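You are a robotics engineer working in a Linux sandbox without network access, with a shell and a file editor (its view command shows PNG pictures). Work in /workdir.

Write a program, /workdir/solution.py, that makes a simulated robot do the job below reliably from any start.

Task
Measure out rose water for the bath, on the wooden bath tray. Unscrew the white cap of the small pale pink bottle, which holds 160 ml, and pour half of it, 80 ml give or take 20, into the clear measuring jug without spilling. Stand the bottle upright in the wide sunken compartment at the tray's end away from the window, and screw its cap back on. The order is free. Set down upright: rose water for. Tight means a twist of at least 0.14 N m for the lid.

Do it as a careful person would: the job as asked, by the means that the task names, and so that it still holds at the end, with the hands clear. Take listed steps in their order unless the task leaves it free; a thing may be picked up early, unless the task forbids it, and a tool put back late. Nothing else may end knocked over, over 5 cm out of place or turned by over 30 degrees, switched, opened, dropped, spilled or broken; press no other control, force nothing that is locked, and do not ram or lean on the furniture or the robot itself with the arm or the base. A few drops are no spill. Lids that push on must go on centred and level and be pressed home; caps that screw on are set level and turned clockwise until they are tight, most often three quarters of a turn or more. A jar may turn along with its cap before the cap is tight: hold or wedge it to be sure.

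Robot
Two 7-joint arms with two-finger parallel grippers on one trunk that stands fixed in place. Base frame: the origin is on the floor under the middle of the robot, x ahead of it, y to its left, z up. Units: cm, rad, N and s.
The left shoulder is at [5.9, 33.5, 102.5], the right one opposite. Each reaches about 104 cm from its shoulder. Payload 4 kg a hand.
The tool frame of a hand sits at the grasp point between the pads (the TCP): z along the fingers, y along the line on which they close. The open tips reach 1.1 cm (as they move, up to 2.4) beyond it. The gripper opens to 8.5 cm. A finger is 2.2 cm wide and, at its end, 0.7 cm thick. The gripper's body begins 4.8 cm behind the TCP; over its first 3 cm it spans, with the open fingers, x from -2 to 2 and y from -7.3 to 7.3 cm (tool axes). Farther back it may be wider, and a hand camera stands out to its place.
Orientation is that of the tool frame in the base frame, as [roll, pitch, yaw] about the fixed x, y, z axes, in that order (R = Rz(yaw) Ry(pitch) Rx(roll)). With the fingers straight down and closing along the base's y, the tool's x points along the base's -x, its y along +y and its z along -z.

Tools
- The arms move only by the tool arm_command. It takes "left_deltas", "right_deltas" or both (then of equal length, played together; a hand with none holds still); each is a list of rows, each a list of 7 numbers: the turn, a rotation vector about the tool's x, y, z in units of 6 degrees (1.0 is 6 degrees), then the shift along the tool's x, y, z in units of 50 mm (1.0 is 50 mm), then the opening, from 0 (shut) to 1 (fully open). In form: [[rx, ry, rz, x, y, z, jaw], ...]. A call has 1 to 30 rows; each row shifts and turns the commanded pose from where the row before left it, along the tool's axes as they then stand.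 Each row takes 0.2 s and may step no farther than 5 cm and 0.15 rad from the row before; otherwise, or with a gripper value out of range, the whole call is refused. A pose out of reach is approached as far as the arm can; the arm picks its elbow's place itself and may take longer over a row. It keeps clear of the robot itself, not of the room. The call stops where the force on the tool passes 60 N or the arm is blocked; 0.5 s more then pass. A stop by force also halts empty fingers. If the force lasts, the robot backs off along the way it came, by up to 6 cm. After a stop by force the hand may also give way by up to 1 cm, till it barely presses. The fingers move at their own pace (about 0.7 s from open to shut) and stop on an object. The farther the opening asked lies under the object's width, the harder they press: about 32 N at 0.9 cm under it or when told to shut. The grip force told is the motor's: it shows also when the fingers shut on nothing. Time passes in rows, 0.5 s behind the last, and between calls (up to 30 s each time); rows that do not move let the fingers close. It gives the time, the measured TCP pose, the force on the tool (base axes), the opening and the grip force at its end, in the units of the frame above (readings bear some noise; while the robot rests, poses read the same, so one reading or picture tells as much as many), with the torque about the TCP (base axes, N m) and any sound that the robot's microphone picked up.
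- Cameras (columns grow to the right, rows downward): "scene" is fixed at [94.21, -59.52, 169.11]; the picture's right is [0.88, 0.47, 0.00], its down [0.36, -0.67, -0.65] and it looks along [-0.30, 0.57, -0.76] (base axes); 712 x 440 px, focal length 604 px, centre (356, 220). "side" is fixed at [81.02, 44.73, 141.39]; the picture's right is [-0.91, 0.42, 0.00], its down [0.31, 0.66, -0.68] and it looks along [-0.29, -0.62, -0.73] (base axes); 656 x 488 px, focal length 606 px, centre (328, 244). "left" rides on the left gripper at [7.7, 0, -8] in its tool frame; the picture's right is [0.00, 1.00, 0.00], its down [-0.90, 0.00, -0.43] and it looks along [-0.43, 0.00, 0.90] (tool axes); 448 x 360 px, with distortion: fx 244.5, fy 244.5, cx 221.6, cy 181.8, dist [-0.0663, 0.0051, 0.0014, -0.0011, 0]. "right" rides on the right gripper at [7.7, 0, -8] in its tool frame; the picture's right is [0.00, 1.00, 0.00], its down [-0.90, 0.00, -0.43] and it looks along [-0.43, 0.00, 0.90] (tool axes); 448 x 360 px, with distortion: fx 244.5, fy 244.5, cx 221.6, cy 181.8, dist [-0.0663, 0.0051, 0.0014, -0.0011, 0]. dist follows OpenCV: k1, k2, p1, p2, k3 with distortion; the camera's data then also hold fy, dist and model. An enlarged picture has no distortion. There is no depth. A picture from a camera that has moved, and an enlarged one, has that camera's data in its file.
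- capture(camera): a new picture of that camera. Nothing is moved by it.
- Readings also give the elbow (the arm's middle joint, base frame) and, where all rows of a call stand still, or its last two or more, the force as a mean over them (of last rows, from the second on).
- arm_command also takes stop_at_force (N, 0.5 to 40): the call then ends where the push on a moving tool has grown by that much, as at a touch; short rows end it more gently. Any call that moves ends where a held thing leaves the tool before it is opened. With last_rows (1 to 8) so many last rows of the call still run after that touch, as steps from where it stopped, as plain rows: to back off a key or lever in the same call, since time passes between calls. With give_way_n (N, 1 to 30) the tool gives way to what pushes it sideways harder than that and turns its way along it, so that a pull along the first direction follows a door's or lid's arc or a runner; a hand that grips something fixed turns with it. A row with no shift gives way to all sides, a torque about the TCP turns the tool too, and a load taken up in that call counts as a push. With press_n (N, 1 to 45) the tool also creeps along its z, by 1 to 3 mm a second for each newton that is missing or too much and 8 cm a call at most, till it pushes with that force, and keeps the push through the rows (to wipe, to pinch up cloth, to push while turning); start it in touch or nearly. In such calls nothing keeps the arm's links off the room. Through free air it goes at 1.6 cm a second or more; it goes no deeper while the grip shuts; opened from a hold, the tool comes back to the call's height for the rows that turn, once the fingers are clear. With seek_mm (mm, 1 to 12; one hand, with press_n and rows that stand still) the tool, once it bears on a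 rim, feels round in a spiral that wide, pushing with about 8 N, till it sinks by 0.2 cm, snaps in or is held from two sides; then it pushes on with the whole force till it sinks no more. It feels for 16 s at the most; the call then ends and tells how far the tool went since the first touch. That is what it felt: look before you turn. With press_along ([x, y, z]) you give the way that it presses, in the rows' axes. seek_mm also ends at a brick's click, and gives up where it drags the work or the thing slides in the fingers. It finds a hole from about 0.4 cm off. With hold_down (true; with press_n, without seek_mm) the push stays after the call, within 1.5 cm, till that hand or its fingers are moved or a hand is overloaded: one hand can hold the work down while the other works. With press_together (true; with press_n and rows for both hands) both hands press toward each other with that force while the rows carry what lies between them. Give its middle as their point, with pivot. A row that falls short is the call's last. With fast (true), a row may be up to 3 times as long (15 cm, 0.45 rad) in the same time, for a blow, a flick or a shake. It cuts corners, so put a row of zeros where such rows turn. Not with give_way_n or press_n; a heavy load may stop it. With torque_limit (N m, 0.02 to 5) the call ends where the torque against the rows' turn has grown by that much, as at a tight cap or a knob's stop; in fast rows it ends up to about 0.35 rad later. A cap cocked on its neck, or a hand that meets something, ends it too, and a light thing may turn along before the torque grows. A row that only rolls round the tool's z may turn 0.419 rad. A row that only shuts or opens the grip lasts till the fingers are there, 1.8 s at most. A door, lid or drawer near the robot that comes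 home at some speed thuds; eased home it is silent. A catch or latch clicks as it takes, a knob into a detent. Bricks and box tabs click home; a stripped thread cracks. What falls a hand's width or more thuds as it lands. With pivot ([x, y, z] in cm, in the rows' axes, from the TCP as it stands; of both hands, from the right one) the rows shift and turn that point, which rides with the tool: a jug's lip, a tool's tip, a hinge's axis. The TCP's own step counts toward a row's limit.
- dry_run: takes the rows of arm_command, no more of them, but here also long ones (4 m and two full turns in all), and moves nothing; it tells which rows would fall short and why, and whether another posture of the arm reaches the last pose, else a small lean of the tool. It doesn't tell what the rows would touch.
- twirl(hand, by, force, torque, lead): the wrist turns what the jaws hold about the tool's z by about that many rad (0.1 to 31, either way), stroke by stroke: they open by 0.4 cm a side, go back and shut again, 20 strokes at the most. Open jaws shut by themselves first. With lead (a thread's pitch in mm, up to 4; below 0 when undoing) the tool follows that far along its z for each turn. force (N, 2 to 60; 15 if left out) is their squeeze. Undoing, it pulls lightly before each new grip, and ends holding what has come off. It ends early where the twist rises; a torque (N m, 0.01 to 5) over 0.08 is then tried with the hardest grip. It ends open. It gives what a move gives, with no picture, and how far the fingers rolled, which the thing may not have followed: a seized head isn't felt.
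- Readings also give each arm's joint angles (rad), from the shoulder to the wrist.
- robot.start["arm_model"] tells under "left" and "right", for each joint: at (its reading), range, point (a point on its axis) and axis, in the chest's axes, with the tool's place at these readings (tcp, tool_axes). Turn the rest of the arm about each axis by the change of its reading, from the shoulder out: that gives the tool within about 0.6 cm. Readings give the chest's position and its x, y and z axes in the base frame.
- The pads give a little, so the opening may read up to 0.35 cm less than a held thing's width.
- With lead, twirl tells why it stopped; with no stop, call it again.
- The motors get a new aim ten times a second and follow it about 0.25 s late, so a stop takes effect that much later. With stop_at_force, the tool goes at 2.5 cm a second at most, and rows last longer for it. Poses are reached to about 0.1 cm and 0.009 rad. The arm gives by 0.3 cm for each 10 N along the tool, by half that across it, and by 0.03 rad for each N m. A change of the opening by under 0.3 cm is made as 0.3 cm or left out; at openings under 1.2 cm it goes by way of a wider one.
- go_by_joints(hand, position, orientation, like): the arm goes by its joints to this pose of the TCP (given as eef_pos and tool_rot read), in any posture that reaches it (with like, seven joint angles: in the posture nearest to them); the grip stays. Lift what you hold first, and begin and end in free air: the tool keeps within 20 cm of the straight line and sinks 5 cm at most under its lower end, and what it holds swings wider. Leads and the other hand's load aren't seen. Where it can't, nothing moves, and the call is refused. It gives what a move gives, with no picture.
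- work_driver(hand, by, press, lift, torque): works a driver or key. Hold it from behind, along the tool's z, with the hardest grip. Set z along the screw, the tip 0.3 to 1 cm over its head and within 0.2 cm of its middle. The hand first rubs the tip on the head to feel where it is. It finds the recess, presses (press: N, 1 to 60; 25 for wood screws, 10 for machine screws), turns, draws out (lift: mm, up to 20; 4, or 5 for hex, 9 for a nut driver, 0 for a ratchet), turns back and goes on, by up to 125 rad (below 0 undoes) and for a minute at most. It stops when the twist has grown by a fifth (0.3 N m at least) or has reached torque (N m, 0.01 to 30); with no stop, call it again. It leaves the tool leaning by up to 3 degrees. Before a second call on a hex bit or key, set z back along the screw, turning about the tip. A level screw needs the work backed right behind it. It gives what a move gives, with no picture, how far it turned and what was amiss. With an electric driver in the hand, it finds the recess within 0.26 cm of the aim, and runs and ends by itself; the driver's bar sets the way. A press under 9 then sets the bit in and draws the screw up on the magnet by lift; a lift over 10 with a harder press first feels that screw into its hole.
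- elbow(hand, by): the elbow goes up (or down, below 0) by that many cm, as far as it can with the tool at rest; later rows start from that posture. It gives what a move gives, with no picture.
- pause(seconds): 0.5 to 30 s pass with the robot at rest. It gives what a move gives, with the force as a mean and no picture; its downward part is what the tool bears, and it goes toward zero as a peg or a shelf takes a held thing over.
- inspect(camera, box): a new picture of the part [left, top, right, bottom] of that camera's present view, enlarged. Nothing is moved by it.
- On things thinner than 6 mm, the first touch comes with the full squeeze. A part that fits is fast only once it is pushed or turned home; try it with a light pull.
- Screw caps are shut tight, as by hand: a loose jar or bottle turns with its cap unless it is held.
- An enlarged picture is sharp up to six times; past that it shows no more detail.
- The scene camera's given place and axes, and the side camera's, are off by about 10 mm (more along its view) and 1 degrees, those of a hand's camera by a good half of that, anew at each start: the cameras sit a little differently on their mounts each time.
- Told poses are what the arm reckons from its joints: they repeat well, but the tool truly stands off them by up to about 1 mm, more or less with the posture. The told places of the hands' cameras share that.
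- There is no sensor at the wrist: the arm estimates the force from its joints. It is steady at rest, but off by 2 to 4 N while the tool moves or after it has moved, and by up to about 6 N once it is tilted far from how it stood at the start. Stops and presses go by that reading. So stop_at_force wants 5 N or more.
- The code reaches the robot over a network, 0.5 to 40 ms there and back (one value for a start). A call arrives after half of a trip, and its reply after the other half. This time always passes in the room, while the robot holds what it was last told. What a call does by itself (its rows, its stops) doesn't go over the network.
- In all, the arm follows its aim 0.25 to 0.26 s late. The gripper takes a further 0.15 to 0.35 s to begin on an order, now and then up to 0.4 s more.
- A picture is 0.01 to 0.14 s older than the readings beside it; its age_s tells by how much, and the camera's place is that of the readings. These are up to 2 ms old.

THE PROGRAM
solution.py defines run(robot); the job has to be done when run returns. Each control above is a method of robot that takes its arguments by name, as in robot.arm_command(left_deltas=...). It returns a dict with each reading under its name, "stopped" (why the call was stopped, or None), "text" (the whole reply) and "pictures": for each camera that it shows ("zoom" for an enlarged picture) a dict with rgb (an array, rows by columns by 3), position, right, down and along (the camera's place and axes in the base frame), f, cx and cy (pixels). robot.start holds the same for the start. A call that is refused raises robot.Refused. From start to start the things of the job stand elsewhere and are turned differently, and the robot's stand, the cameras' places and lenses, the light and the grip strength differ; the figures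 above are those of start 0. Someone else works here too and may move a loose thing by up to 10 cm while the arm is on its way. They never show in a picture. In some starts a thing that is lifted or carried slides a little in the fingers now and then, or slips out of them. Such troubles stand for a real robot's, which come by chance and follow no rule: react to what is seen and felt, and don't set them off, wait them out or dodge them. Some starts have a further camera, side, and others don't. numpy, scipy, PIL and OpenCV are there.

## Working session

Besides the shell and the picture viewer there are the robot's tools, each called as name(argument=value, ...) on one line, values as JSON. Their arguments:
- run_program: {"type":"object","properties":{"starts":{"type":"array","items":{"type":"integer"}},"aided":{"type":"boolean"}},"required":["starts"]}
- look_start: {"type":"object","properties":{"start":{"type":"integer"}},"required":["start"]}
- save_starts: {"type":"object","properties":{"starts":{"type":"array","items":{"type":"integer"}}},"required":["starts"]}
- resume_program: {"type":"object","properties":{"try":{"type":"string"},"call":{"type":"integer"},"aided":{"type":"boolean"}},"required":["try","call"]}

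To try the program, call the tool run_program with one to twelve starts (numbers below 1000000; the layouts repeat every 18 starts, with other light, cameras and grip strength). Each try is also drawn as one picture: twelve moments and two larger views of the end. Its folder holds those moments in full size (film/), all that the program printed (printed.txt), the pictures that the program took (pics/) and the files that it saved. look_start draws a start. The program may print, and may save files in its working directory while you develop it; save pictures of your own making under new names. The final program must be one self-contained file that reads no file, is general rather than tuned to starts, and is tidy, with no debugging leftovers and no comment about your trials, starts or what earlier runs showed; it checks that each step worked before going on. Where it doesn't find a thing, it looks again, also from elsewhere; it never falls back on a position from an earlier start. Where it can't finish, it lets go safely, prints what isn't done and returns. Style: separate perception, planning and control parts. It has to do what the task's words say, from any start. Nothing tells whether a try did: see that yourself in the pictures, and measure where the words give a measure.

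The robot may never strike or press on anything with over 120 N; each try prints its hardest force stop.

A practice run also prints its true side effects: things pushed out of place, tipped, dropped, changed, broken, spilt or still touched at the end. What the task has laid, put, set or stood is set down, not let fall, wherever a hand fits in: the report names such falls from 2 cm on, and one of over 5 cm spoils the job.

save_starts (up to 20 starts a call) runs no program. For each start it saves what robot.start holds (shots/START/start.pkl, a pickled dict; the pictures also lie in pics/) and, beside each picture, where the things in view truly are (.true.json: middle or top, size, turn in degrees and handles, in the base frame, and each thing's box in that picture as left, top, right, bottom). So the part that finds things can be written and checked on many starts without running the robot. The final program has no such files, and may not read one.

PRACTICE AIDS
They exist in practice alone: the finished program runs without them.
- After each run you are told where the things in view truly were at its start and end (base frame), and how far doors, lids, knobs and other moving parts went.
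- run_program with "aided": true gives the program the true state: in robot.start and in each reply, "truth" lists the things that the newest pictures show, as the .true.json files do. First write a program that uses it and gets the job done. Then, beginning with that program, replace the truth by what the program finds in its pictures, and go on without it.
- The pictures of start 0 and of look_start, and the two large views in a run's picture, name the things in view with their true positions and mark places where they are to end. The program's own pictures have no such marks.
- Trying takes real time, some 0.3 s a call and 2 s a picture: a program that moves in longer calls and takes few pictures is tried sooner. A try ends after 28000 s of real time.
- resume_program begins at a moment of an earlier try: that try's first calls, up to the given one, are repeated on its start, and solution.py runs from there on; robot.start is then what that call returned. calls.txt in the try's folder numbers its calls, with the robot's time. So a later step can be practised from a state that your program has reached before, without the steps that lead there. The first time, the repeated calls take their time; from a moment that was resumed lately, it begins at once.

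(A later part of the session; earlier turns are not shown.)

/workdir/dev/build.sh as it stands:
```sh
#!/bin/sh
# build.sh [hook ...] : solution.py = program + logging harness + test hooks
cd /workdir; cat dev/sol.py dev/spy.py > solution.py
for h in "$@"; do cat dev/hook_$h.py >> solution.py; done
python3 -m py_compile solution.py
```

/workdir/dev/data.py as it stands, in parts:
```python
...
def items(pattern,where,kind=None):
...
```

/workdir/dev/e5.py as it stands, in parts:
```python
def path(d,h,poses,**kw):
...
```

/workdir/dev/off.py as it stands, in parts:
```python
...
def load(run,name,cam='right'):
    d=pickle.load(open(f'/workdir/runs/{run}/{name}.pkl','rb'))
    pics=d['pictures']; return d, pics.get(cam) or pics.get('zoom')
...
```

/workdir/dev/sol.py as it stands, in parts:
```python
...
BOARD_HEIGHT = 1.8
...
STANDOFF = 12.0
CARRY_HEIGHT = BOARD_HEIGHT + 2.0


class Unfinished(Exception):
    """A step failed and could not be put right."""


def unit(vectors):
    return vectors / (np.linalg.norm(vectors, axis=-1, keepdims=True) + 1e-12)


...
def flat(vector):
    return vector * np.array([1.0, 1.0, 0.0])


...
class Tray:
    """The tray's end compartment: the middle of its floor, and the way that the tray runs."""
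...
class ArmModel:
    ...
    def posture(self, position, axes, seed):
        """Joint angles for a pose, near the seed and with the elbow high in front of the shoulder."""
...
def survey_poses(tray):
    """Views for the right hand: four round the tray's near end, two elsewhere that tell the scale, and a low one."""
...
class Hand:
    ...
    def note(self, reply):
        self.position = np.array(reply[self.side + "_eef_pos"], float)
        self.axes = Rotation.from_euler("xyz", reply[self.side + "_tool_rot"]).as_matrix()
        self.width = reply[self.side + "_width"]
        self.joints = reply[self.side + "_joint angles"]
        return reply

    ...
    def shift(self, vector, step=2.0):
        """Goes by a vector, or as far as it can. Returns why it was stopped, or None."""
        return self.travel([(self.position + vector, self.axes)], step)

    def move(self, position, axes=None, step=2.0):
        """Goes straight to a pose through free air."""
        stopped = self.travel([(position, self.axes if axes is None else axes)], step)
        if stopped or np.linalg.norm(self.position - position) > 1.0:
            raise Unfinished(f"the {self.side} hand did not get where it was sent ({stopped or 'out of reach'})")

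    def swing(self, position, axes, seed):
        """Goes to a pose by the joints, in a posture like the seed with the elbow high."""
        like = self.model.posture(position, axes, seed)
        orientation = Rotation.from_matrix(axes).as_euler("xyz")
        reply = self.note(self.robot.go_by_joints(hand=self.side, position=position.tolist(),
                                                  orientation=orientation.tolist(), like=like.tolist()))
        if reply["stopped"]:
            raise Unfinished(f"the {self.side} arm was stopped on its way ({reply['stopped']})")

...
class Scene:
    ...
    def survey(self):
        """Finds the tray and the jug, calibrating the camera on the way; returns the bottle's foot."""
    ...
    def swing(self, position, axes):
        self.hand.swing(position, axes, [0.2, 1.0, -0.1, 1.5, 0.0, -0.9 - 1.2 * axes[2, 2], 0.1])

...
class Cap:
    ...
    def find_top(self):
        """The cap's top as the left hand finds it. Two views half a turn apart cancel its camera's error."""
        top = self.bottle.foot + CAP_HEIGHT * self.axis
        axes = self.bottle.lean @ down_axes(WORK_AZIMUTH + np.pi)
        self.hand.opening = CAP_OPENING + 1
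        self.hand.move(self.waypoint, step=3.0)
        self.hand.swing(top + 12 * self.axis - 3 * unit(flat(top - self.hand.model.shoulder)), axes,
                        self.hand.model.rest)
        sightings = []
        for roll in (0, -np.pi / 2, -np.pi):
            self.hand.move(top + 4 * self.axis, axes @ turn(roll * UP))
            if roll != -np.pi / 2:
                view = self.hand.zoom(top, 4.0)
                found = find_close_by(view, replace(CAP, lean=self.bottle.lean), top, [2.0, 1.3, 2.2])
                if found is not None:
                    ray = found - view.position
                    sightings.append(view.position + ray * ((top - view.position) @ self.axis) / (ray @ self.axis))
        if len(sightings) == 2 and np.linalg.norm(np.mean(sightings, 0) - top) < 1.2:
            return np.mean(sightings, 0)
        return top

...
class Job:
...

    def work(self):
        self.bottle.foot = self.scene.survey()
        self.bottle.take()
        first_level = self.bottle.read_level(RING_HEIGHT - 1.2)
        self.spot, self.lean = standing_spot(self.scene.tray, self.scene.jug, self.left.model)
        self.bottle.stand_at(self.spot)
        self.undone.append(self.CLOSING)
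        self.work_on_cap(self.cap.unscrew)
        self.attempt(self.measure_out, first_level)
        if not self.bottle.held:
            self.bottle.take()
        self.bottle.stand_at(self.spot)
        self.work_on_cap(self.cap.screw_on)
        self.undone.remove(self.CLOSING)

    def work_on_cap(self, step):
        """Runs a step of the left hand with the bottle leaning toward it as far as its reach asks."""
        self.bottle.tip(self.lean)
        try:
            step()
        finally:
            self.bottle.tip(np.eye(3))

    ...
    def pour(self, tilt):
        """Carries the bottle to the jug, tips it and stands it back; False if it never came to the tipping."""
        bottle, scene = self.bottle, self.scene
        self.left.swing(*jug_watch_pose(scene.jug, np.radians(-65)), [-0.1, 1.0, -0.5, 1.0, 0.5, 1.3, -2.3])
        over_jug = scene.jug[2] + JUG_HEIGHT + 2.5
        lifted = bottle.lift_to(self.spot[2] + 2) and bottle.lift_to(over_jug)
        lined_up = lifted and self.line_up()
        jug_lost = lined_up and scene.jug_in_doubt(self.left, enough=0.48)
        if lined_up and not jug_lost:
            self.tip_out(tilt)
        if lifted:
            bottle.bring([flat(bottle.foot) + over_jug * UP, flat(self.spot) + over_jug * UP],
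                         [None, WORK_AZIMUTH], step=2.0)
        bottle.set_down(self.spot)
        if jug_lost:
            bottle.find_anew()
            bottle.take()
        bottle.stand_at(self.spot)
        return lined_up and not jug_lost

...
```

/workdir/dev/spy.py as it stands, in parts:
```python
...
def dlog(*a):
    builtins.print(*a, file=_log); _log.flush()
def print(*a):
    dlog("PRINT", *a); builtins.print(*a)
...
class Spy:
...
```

```bash
cd /workdir; sed -n 44,64p runs/029_start4100/calls.txt | tr '\n' ';'; echo; grep -h "pour>swing left\|screw_on>swing left\|unscrew>move left\|find_top>swing left" runs/027_start302[028]/log.txt runs/027_start302[35]/log.txt | sed 's/ w .* q / q /; s/B\[.*//' | cut -c1-150; dev/build.sh
```

```text
44 80.5 s arm_command;45 80.6 s inspect;46 84.4 s arm_command;47 85.9 s arm_command;48 85.9 s inspect;49 87.8 s arm_command;50 89.6 s arm_command;51 124.7 s twirl;52 126.2 s arm_command;53 126.2 s inspect;54 128.7 s arm_command;55 129.5 s arm_command;56 130.2 s arm_command;57 131.0 s go_by_joints;58 131.0 s inspect;59 133.6 s arm_command;60 134.7 s arm_command;61 137.3 s arm_command;62 142.5 s arm_command;63 143.8 s arm_command;64 144.5 s arm_command;
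45 t69.9 unscrew>take_off>find_top>swing left [59.76, 7.39, 83.95] q [ 0.26  0.9  -0.38  1.19  0.33  1.11  1.97]  
56 t109.9 unscrew>move left [55.6, 17.21, 87.99] q [ 0.79  0.77  0.86  1.52 -0.61  1.13 -2.61]  
58 t114.5 measure_out>pour>swing left [67.78, 25.87, 94.06] q [-0.03  0.71  0.18  1.32 -0.71  1.08 -1.52]  
84 t162.0 screw_on>swing left [55.85, 17.22, 87.96] q [ 0.38  0.65  0.11  1.49 -0.08  0.99 -3.03]  
43 t73.7 unscrew>take_off>find_top>swing left [60.0, 7.3, 84.06] q [ 0.27  0.9  -0.37  1.18  0.32  1.11  1.97]  
54 t114.3 unscrew>move left [55.72, 17.01, 88.13] q [ 0.79  0.78  0.85  1.5  -0.61  1.15 -2.62]  
56 t119.0 measure_out>pour>swing left [67.8, 25.78, 94.25] q [-0.03  0.7   0.17  1.32 -0.71  1.08 -1.53]  
84 t170.3 screw_on>swing left [55.8, 17.01, 88.1] q [ 0.37  0.66  0.1   1.48 -0.07  1.01 -3.04]  
43 t71.5 unscrew>take_off>find_top>swing left [59.9, 7.28, 84.13] q [ 0.26  0.91 -0.39  1.18  0.34  1.12  1.96]  
54 t112.5 unscrew>move left [55.59, 16.86, 88.08] q [ 0.79  0.77  0.85  1.5  -0.61  1.15 -2.61]  
56 t117.2 measure_out>pour>swing left [67.79, 25.8, 94.17] q [-0.04  0.71  0.16  1.31 -0.7   1.09 -1.53]  
82 t165.1 screw_on>swing left [55.84, 16.73, 88.1] q [ 0.38  0.66  0.11  1.48 -0.08  1.01 -3.04]  
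53 t77.7 unscrew>take_off>find_top>swing left [65.13, -1.28, 84.08] q [ 0.43  1.13 -0.34  0.65  0.31  1.39  1.98]  
64 t114.6 unscrew>move left [60.58, 8.19, 88.09] q [ 0.58  0.83  0.34  1.16 -0.27  1.19 -2.52]  
66 t118.0 measure_out>pour>swing left [72.93, 15.95, 94.09] q [ 0.04  0.82 -0.    1.08 -0.54  1.04 -1.83]  
92 t165.5 screw_on>swing left [60.87, 7.89, 88.09] q [ 0.28  0.86 -0.32  1.12  0.26  1.2  -2.85]  
43 t72.2 unscrew>take_off>find_top>swing left [69.6, 7.32, 84.15] q [ 0.31  1.12 -0.27  0.66  0.25  1.38  2.14]  
54 t113.1 unscrew>move left [65.63, 17.01, 88.17] q [ 0.41  0.87  0.36  1.07 -0.3   1.24 -2.53]  
56 t116.7 measure_out>pour>swing left [77.9, 20.94, 94.13] q [-0.02  0.96  0.03  0.8  -0.54  1.22 -1.82]  
82 t163.6 screw_on>swing left [65.78, 17.31, 88.05] q [ 0.16  0.88 -0.21  1.04  0.16  1.23 -2.79]  
```

run_program(starts=[4100], aided=true)

```text
start 4100: the program ran to its end; ended at 188 s after 76 calls; force stops 0; side effects: none; picture: runs/030_start4100/film.png
truly, at the start (base frame, cm): rose water bottle middle [70.6, 0.0, 66.2], turned -52.0 degrees; measuring jug middle [76.2, 11.0, 64.6], turned 0.0 degrees; bath tray's end compartment top [63.0, 6.0, 57.0], turned -90.0 degrees; lid middle [70.6, 0.0, 73.1], turned -52.0 degrees
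truly, at the end (base frame, cm): rose water bottle middle [62.4, 6.1, 64.4], turned -47.0 degrees; measuring jug middle [76.2, 11.0, 64.6], turned 0.0 degrees; bath tray's end compartment top [63.0, 6.0, 57.0], turned -90.0 degrees; lid middle [62.4, 6.1, 71.3], turned 22.0 degrees; strawberry middle [87.4, 2.6, 60.3], turned 70.0 degrees; bunch of grapes middle [88.8, 6.7, 60.9], turned -80.0 degrees; cheese slice middle [89.5, -1.2, 60.6], turned -78.0 degrees; cheese slice middle [89.5, -1.1, 60.2], turned -83.0 degrees; snack plate middle [89.8, 3.8, 59.8], turned -90.0 degrees; strawberry middle [92.0, 3.6, 60.3], turned -78.0 degrees
truly, parts that move: wire book rest turns from 0 (shut) to 35 (open) degrees: -0 at the start, -0 to -0 on the way, -0 at the end
Trouble: it found no way there; nothing moved
Not done: pouring half of the rose water
```

```bash
cd /workdir; awk '/^[0-9]+ /{n=$1} n>=43 && n<=66' runs/030_start4100/log.txt | grep -v "search\|inspect" | sed 's/ w .* q / q /; s/B\[.*y0 //' | cut -c1-210; python3 - <<'EOF'
import pickle,numpy as np
s=pickle.load(open('/workdir/runs/030_start4100/p000.pkl','rb'))
print(np.round(s['arm_model']['left']['range'],2).tolist(), s['left_joint angles'], s['chest position'])
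EOF
grep -h "unscrew>take_off>twirl" runs/02[57]_*/log.txt | sed 's/ w .* q / q /; s/B\[.*y0 //; s/unscrew>take_off>twirl left//' | cut -c1-125 | sort -k5 | awk 'NR%3==0'
```

```text
43 t77.5 unscrew>take_off>find_top>swing left [59.61, 7.31, 84.15] q [ 0.1   0.99 -0.77  1.19 -2.47 -1.21 -1.39]  
44 t79.0 unscrew>take_off>find_top>move left [62.32, 6.06, 76.14] q [ 0.15  1.15 -0.72  1.1  -2.42 -1.13 -1.38]  
46 t82.8 unscrew>take_off>find_top>move left [62.37, 6.07, 76.12] q [ 0.27  1.07 -0.4   1.1  -2.74 -1.04 -2.77]  
47 t84.3 unscrew>take_off>find_top>move left [62.35, 6.17, 76.19] q [ 0.4   1.03 -0.08  1.12 -3.06 -1.   -3.06]  ['left hand out of reach, approached as far as the arm can: row 5 (row 5: joint 5, 7 at its end (
49 t86.2 unscrew>take_off>move left [62.32, 5.84, 72.92] q [ 0.41  1.08 -0.09  1.12 -3.06 -0.95 -3.06]  
50 t87.5 unscrew>take_off>grip>stay left [62.38, 5.96, 72.97] q [ 0.41  1.08 -0.08  1.12 -3.05 -0.95 -3.06]  
51 t122.7 unscrew>take_off>twirl left [62.36, 6.1, 73.84] q [ 0.32  1.09 -0.29  1.12 -2.83 -0.97 -2.85]  ['fingers rolled: -5.934', 'strokes: 3', 'stopped: it has come off its thread and is still held']
52 t124.2 unscrew>take_off>shift left [62.36, 6.1, 78.79] q [ 0.31  1.02 -0.3   1.1  -2.84 -1.06 -2.84]  
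54 t126.8 unscrew>move left [55.34, 17.1, 88.1] q [ 0.1   0.68 -0.36  1.49 -2.88 -1.02 -2.74]  
55 t127.5 tip>move right [62.38, 6.08, 64.72] q [ 0.48  1.67 -0.22  1.62  0.03 -1.59  0.23]  
56 measure_out>pour>swing go_by_joints REFUSED it found no way there; nothing moved
PRINT Trouble: it found no way there; nothing moved
57 t128.3 tip>move right [62.38, 6.08, 64.72] q [ 0.48  1.67 -0.22  1.62  0.03 -1.59  0.23]  
58 t129.1 screw_on>swing left [55.38, 17.08, 88.17] q [ 0.1   0.68 -0.36  1.49 -2.88 -1.02 -2.74]  
60 t131.4 screw_on>set_on_neck>move left [62.38, 6.03, 78.75] q [ 0.31  1.02 -0.31  1.1  -2.83 -1.06 -2.84]  
61 t132.5 screw_on>set_on_neck>move left [62.31, 6.16, 75.89] q [ 0.31  1.06 -0.3   1.12 -2.83 -1.01 -2.85]  
62 t136.5 screw_on>set_on_neck>feel_toward left [62.4, 6.17, 73.28] q [ 0.31  1.1  -0.3   1.12 -2.81 -0.96 -2.86]  ["stopped in row 18 (left hand): the force on the tool changed by as much as was asked; the com
63 t153.7 screw_on>set_on_neck>stay left [62.54, 5.64, 73.28] q [ 0.33  1.1  -0.3   1.1  -2.8  -0.98 -2.88]  ['the left tool went since the first touch: [0.1, -0.5, 0.01]']
64 t154.6 screw_on>set_on_neck>move left [62.45, 5.83, 73.26] q [ 0.32  1.1  -0.3   1.12 -2.8  -0.96 -2.87]  
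65 t156.2 screw_on>set_on_neck>grip>stay left [62.44, 5.85, 73.27] q [ 0.32  1.1  -0.3   1.12 -2.8  -0.96 -2.88]  
66 t156.9 screw_on>set_on_neck>shift left [62.07, 5.64, 72.92] q [ 0.31  1.1  -0.32  1.12 -2.8  -0.96 -2.86]  
[[-3.05, 3.05], [-2.2, 2.2], [-3.05, 3.05], [0.03, 2.53], [-3.05, 3.05], [-2.04, 2.04], [-3.05, 3.05]] [0.412, 0.682, 0.836, 1.358, -0.504, 1.319, -2.707] [-0.01, -0.01, 102.47]
51 t109.3  [72.39, 6.03, 73.65] q [ 0.47  1.33  0.38  0.52 -0.38  1.32 -2.72]  ['fingers rolled: -5.061', 'strokes: 3', 'stop
61 t110.6  [67.7, -2.88, 73.74] q [ 0.59  1.33  0.32  0.51 -0.32  1.32 -2.7 ]  ['fingers rolled: -4.887', 'strokes: 3', 'stop
50 t107.5  [72.52, 5.82, 73.7] q [ 0.45  1.34  0.29  0.48 -0.29  1.33 -2.75]  ['fingers rolled: -5.061', 'strokes: 3', 'stopp
51 t106.6  [68.08, 1.01, 73.85] q [ 0.61  1.27  0.46  0.68 -0.46  1.24 -2.75]  ['fingers rolled: -5.061', 'strokes: 3', 'stop
50 t105.9  [72.15, 1.39, 73.88] q [ 0.49  1.34  0.26  0.46 -0.26  1.3  -2.64]  ['fingers rolled: -4.887', 'strokes: 3', 'stop
51 t106.3  [67.56, 1.03, 73.97] q [ 0.61  1.26  0.48  0.7  -0.49  1.25 -2.74]  ['fingers rolled: -5.061', 'strokes: 3', 'stop
52 t107.9  [67.71, 1.0, 73.99] q [ 0.61  1.27  0.5   0.69 -0.5   1.26 -2.73]  ['fingers rolled: -5.061', 'strokes: 3', 'stopp
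51 t111.1  [72.7, 6.07, 74.12] q [ 0.45  1.33  0.35  0.48 -0.35  1.34 -2.73]  ['fingers rolled: -5.061', 'strokes: 3', 'stopp
```

```bash
cd /workdir; cat > /tmp/t11.py <<'EOF'
import pickle,glob,numpy as np
np.set_printoptions(precision=2,suppress=True,linewidth=200)
S={}
for f in glob.glob('/workdir/runs/*/p000.pkl')+glob.glob('/workdir/shots/*/start.pkl'):
    k=f.split('/')[-2].split('start')[-1]
    s=pickle.load(open(f,'rb'))
    if 'arm_model' in s: S[int(k)]=s
print(len(S))
for side in ('left','right'):
    q=np.array([S[k][side+'_joint angles'] for k in sorted(S)]); p=np.array([S[k][side+'_eef_pos'] for k in sorted(S)])
    print(side,'min',q.min(0),'max',q.max(0),'pos',p.min(0),p.max(0))
    print('  j7<0:',[(k,np.array(S[k][side+'_joint angles'])) for k in sorted(S) if S[k][side+'_joint angles'][6]<0][:6], (q[:,6]<0).sum())
print(np.array([S[k]['chest position'] for k in S]).min(0),np.array([S[k]['chest position'] for k in S]).max(0))
EOF
python3 /tmp/t11.py; grep -h "look_from_all_sides>swing>swing" runs/030_start4100/log.txt | sed 's/ w .* q / q /; s/B\[.*//' | cut -c1-140 | head -3
```

```text
67
left min [-0.58  0.34 -1.27  1.29 -0.5   1.17 -2.71] max [0.41 0.89 0.84 1.6  0.83 1.46 2.81] pos [46.9  12.78 93.5 ] [ 58.75  35.2  104.38]
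  j7<0: [(4100, array([ 0.41,  0.68,  0.84,  1.36, -0.5 ,  1.32, -2.71]))] 1
right min [-0.69  0.33 -1.45  1.3  -0.7   1.21 -2.52] max [0.55 0.8  1.19 1.62 0.72 1.48 2.63] pos [ 43.66 -38.05  93.62] [ 58.67 -14.09 104.53]
  j7<0: [(35, array([ 0.47,  0.77,  1.13,  1.33, -0.69,  1.45, -2.52])), (3023, array([ 0.55,  0.75,  1.19,  1.41, -0.7 ,  1.43, -2.5 ]))] 2
[ -0.02  -0.02 102.46] [  0.02   0.02 102.5 ]
1 t12.4 survey>look_from_all_sides>swing>swing right [67.44, 4.25, 89.25] q [ 0.46  0.9  -0.44  1.15  0.84  0.92 -1.14]  
3 t20.6 survey>look_from_all_sides>swing>swing right [69.15, -3.58, 86.36] q [ 0.13  0.89 -0.16  1.28 -0.6   0.72  1.42]  
5 t25.6 survey>look_from_all_sides>swing>swing right [60.65, -7.14, 82.5] q [ 0.08  0.83 -0.19  2.09  0.61 -0.66 -0.02]  
```

```bash
cd /workdir; cat >> /tmp/t11.py <<'EOF'
import sys; sys.path.insert(0,'/workdir/dev')
from sol import *
import re
rows=[]
for k,s in S.items():
    logs=sorted(glob.glob(f'/workdir/runs/*_start{k}/log.txt'))
    P=[np.array(eval(m)) for l in logs[-1:] for m in re.findall(r'look_from_all_sides>swing>swing right (\[.*?\])',open(l).read())]
    L=np.array(s['left_eef_pos'])
    if P: rows.append((min(np.linalg.norm(flat(p-L)) for p in P),k,L))
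for r in sorted(rows,key=lambda r:r[0])[:8]: print('%.1f'%r[0],r[1],r[2])
for p in survey_poses(Tray(np.array([63,6,57.]),0)): print(p[0],p[1][:,2])
print(sorted(round(S[k]['left_eef_pos'][1]) for k in S))
EOF
python3 /tmp/t11.py | tail -17
```

```text
[ -0.02  -0.02 102.46] [  0.02   0.02 102.5 ]
16.8 3020 [50.93 18.97 96.51]
18.4 22 [50.28 20.6  96.97]
19.8 2000 [ 52.05  15.5  100.72]
19.8 25 [ 51.91  16.   103.37]
19.9 2002 [50.   21.27 98.73]
20.2 114 [52.09 15.42 96.96]
20.6 8 [ 51.92  16.06 100.1 ]
21.0 3028 [58.29 23.01 95.28]
[67.46  4.   89.33] [ 0.46  0.   -0.89]
[69.19 -3.73 86.45] [ 0.2   0.55 -0.81]
[60.69 -7.31 82.61] [ 0.57  0.57 -0.6 ]
[55.59  2.56 79.74] [ 0.84  0.07 -0.54]
[ 59.03 -12.64  85.5 ] [ 0.75  0.13 -0.65]
[67.97 -1.51 86.98] [ 0.89  0.24 -0.38]
[54.53 -5.29 74.82] [ 0.83  0.44 -0.33]
[13, 14, 15, 16, 16, 16, 16, 16, 16, 16, 17, 17, 17, 17, 17, 19, 19, 19, 19, 19, 19, 19, 20, 20, 20, 20, 20, 20, 20, 20, 20, 21, 21, 21, 21, 21, 21, 22, 22, 22, 22, 22, 22, 22, 23, 23, 23, 23, 23, 24, 24, 24, 24, 24, 24, 24, 24, 25, 27, 27, 28, 28, 28, 28, 28, 28, 35]
```

```bash
cd /workdir; python3 - <<'EOF'
s=open('dev/sol.py').read()
def rep(a,b):
    global s
    assert s.count(a)==1,(s.count(a),a)
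    s=s.replace(a,b)
rep('''CARRY_HEIGHT = BOARD_HEIGHT + 2.0
''','''CARRY_HEIGHT = BOARD_HEIGHT + 2.0

# Joint angles of the left arm that leave its wrist room to roll: over the cap, and watching the jug
CAP_POSTURE = (0.3, 1.0, -0.3, 1.0, 0.3, 1.2, 2.0)
WATCH_POSTURE = (-0.1, 1.0, -0.5, 1.0, 0.5, 1.3, -2.3)
''')
rep('''        """Goes to a pose by the joints, in a posture like the seed with the elbow high."""
        like = self.model.posture(position, axes, seed)
        orientation = Rotation.from_matrix(axes).as_euler("xyz")
        reply = self.note(self.robot.go_by_joints(hand=self.side, position=position.tolist(),
                                                  orientation=orientation.tolist(), like=like.tolist()))
        if reply["stopped"]:
''','''        """Goes to a pose by the joints, in a posture like the seed with the elbow high; failing that, straight."""
        like = self.model.posture(position, axes, seed)
        orientation = Rotation.from_matrix(axes).as_euler("xyz")
        try:
            reply = self.note(self.robot.go_by_joints(hand=self.side, position=position.tolist(),
                                                      orientation=orientation.tolist(), like=like.tolist()))
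        except self.robot.Refused:
            self.move(position, axes)
            return
        if reply["stopped"]:
''')
rep('''        self.hand.move(self.waypoint, step=3.0)
        self.hand.swing(top + 12 * self.axis - 3 * unit(flat(top - self.hand.model.shoulder)), axes,
                        self.hand.model.rest)
''','''        self.hand.shift(self.waypoint - self.hand.position, step=3.0)
        self.hand.swing(top + 12 * self.axis - 3 * unit(flat(top - self.hand.model.shoulder)), axes, CAP_POSTURE)
''')
rep('''np.radians(-65)), [-0.1, 1.0, -0.5, 1.0, 0.5, 1.3, -2.3])''','''np.radians(-65)), WATCH_POSTURE)''')
rep('''    def work(self):
        self.bottle.foot = self.scene.survey()
''','''    def work(self):
        self.make_room()
        self.bottle.foot = self.scene.survey()
''')
rep('''    def work_on_cap(self, step):
''','''    def make_room(self):
        """Takes the left hand aside, out of the way of the right hand's survey."""
        self.left.shift(np.array([0.0, max(28 - self.left.position[1], 0.0), 0.0]), step=3.0)

    def work_on_cap(self, step):
''')
open('dev/sol.py','w').write(s)
EOF
awk 'length>120' dev/sol.py
cat > dev/hook_refuse.py <<'EOF'

_getattr = Spy.__getattr__
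def _ga(s, name):
    if name == "go_by_joints" and (s.n > 3):
        def refuse(**k):
            dlog("HOOK refused"); raise s.Refused("hook")
        if s.n < 20 or s.n > 50: return refuse
    return _getattr(s, name)
Spy.__getattr__ = _ga
EOF
dev/build.sh refuse
```

```text
(no output)
```

run_program(starts=[4100,2007], aided=true)

```text
start 4100: the program ran to its end; ended at 229 s after 103 calls; force stops 0; side effects: none; picture: runs/031_start4100/film.png
truly, at the start (base frame, cm): rose water bottle middle [70.6, 0.0, 66.2], turned -52.0 degrees; measuring jug middle [76.2, 11.0, 64.6], turned 0.0 degrees; bath tray's end compartment top [63.0, 6.0, 57.0], turned -90.0 degrees; lid middle [70.6, 0.0, 73.1], turned -52.0 degrees
truly, at the end (base frame, cm): rose water bottle middle [62.7, 6.0, 64.4], turned -45.0 degrees; measuring jug middle [76.2, 11.0, 64.6], turned 0.0 degrees; bath tray's end compartment top [63.0, 6.0, 57.0], turned -90.0 degrees; lid middle [62.7, 6.0, 71.3], turned -13.0 degrees; strawberry middle [87.4, 2.6, 60.3], turned 70.0 degrees; bunch of grapes middle [88.8, 6.7, 60.9], turned -80.0 degrees; cheese slice middle [89.5, -1.2, 60.6], turned -78.0 degrees; cheese slice middle [89.5, -1.1, 60.2], turned -83.0 degrees; snack plate middle [89.8, 3.8, 59.8], turned -90.0 degrees; strawberry middle [92.0, 3.6, 60.3], turned -78.0 degrees
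truly, parts that move: wire book rest turns from 0 (shut) to 35 (open) degrees: -0 at the start, -0 to -0 on the way, -0 at the end
Done.

start 2007: the program ran to its end; ended at 39 s after 20 calls; force stops 0; side effects: none; picture: runs/031_start2007/film.png
truly, at the start (base frame, cm): rose water bottle middle [85.6, -10.2, 66.2], turned -80.0 degrees; measuring jug middle [86.2, 1.0, 64.6], turned 0.0 degrees; bath tray's end compartment top [73.0, -4.0, 57.0], turned -90.0 degrees
truly, at the end (base frame, cm): rose water bottle middle [85.6, -10.2, 66.2], turned -80.0 degrees; measuring jug middle [86.2, 1.0, 64.6], turned 0.0 degrees; bath tray's end compartment top [73.0, -4.0, 57.0], turned -90.0 degrees; lid middle [85.6, -10.2, 73.1], turned -80.0 degrees; strawberry middle [97.4, -7.4, 60.3], turned 70.0 degrees; cheese slice middle [99.5, -11.3, 60.6], turned -78.0 degrees; cheese slice middle [99.5, -11.1, 60.2], turned -83.0 degrees; bunch of grapes middle [98.8, -3.3, 60.9], turned -80.0 degrees; snack plate middle [99.8, -6.2, 59.8], turned -90.0 degrees; strawberry middle [102.0, -6.4, 60.3], turned -78.0 degrees; chocolate bar middle [105.5, -7.3, 60.4], turned -101.0 degrees
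truly, parts that move: wire book rest turns from 0 (shut) to 35 (open) degrees: -0 at the start, -0 to -0 on the way, -0 at the end
Trouble: the right hand did not get where it was sent (stopped in row 4 (right hand): the arm was blocked (upper arm on something outside); the commanded pose is now the measured one)
Not done: pouring half of the rose water; standing the bottle
```

```bash
cd /workdir; grep -v "search\|inspect\|capture\|HOOK" runs/031_start2007/log.txt | sed 's/ w .* q / q /; s/B\[.*y0 //; s/survey>look_from_all_sides>//' | cut -c1-260; grep -h "swing>swing right" runs/028_start2007/log.txt | tail -7 | sed 's/ w .* q / q /; s/B\[.*//; s/survey>look_from_all_sides>//' | cut -c1-120
```

```text
1 t1.3 make_room>shift left [51.75, 28.03, 104.08] q [-0.28  0.44 -0.61  1.4   0.25  1.38  2.82]  
2 t11.9 swing>swing right [77.58, -6.59, 89.45] q [ 0.3   0.95 -0.31  0.99  0.6   0.85 -0.75]  
4 t19.1 swing>swing right [79.27, -14.3, 86.53] q [ 0.04  1.09  0.02  0.81 -0.68  1.09  1.47]  
6 t21.3 swing>swing>move right [70.81, -17.9, 82.79] q [-0.68  1.3  -1.15  1.74 -1.16 -0.24  2.43]  
8 t23.5 swing>swing>move right [65.75, -7.94, 79.79] q [-0.13  1.53 -1.28  1.96 -0.52 -1.55  1.23]  
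10 t25.9 swing>swing>move right [69.11, -23.19, 85.7] q [-0.6   1.33 -1.39  1.98 -0.82 -1.1   1.64]  
12 t28.0 swing>swing>move right [78.2, -12.08, 87.0] q [-0.38  1.52 -1.35  1.76 -0.35 -1.07  1.53]  
14 t30.6 swing>swing>move right [64.59, -15.87, 74.9] q [-0.7   1.84 -1.12  2.09  0.22 -0.98  1.51]  
    mount [ 0.12 -0.38  0.35] [-0.81  0.28 -0.19]
16 t35.5 take>approach>move right [68.95, -16.49, 74.25] q [-0.72  1.87 -1.12  1.93  0.37 -0.83  1.46]  ['the right upper arm leant on something, up to 66 N', 'hardest press of base, trunk or arm so far: 64 N', 'stops so far: 1', 'stopped in row 4 (right hand)
PRINT Trouble: the right hand did not get where it was sent (stopped in row 4 (right hand): the arm was blocked (upper arm on something outside); the commanded pose is now the measured one)
17 t36.2 release_bottle>let_go>grip>stay right [68.97, -16.5, 74.26] q [-0.72  1.87 -1.12  1.93  0.37 -0.83  1.46]  ['the right upper arm leant on something, up to 15 N', 'hardest press of base, trunk or arm so far: 64 N', 'stops so far: 1']
18 t36.9 release_bottle>let_go>shift right [68.97, -16.51, 74.26] q [-0.72  1.87 -1.12  1.93  0.37 -0.83  1.46]  ['the right upper arm leant on something, up to 14 N', 'hardest press of base, trunk or arm so far: 64 N', 'stops so far: 1']
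20 t39.0 release_bottle>shift right [68.91, -16.48, 84.11] q [-0.69  1.63 -1.2   2.06  0.13 -0.89  1.44]  ['the right upper arm leant on something, up to 14 N', 'hardest press of base, trunk or arm so far: 64 N', 'stops so far: 1']
PRINT Not done: pouring half of the rose water; standing the bottle
19 t55.9 swing>swing right [78.66, -6.15, 89.44] q [ 0.32  0.98 -0.29  0.93  0.57  0.87 -0.71]  
21 t62.9 swing>swing right [80.5, -13.87, 86.58] q [ 0.04  1.14  0.03  0.7  -0.66  1.15  1.43]  
23 t70.0 swing>swing right [72.0, -17.55, 82.72] q [-0.04  0.9   0.01  1.72  1.28 -0.68 -0.63]  
25 t76.3 swing>swing right [66.81, -7.7, 79.86] q [ 0.34  1.   -0.35  1.94 -0.65 -0.96  0.44]  
27 t78.8 swing>swing right [70.36, -22.84, 85.62] q [ 0.05  0.73 -0.12  1.96 -0.06 -0.42  0.14]  
29 t80.7 swing>swing right [79.22, -11.62, 87.09] q [ 0.18  0.95 -0.17  1.74 -0.09 -0.73  0.19]  
31 t83.3 swing>swing right [65.87, -15.59, 74.91] q [ 0.06  1.24 -0.05  2.07  0.38 -1.37  0.12]  
```

```bash
cd /workdir; ls; ls dev; wc -l dev/sol.py; cat dev/build.sh
```

```text
__pycache__
dev
pics
runs
shots
solution.py
start0
base.py
brief.sh
build.sh
data.py
e1.py
e2.py
e3.py
e4.py
e5.py
e6.py
e7.py
events.py
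hook_bail.py
hook_drag.py
hook_jug.py
hook_lost.py
hook_moved.py
hook_peek.py
hook_redo.py
hook_refuse.py
hook_short.py
kin.py
margins.py
mont.py
mounts.pkl
off.py
p_view.py
show.py
sol.py
sol_v1.py
sol_v22.py
sol_v28.py
spy.py
1272 dev/sol.py
#!/bin/sh
# build.sh [hook ...] : solution.py = program + logging harness + test hooks
cd /workdir; cat dev/sol.py dev/spy.py > solution.py
for h in "$@"; do cat dev/hook_$h.py >> solution.py; done
python3 -m py_compile solution.py
```

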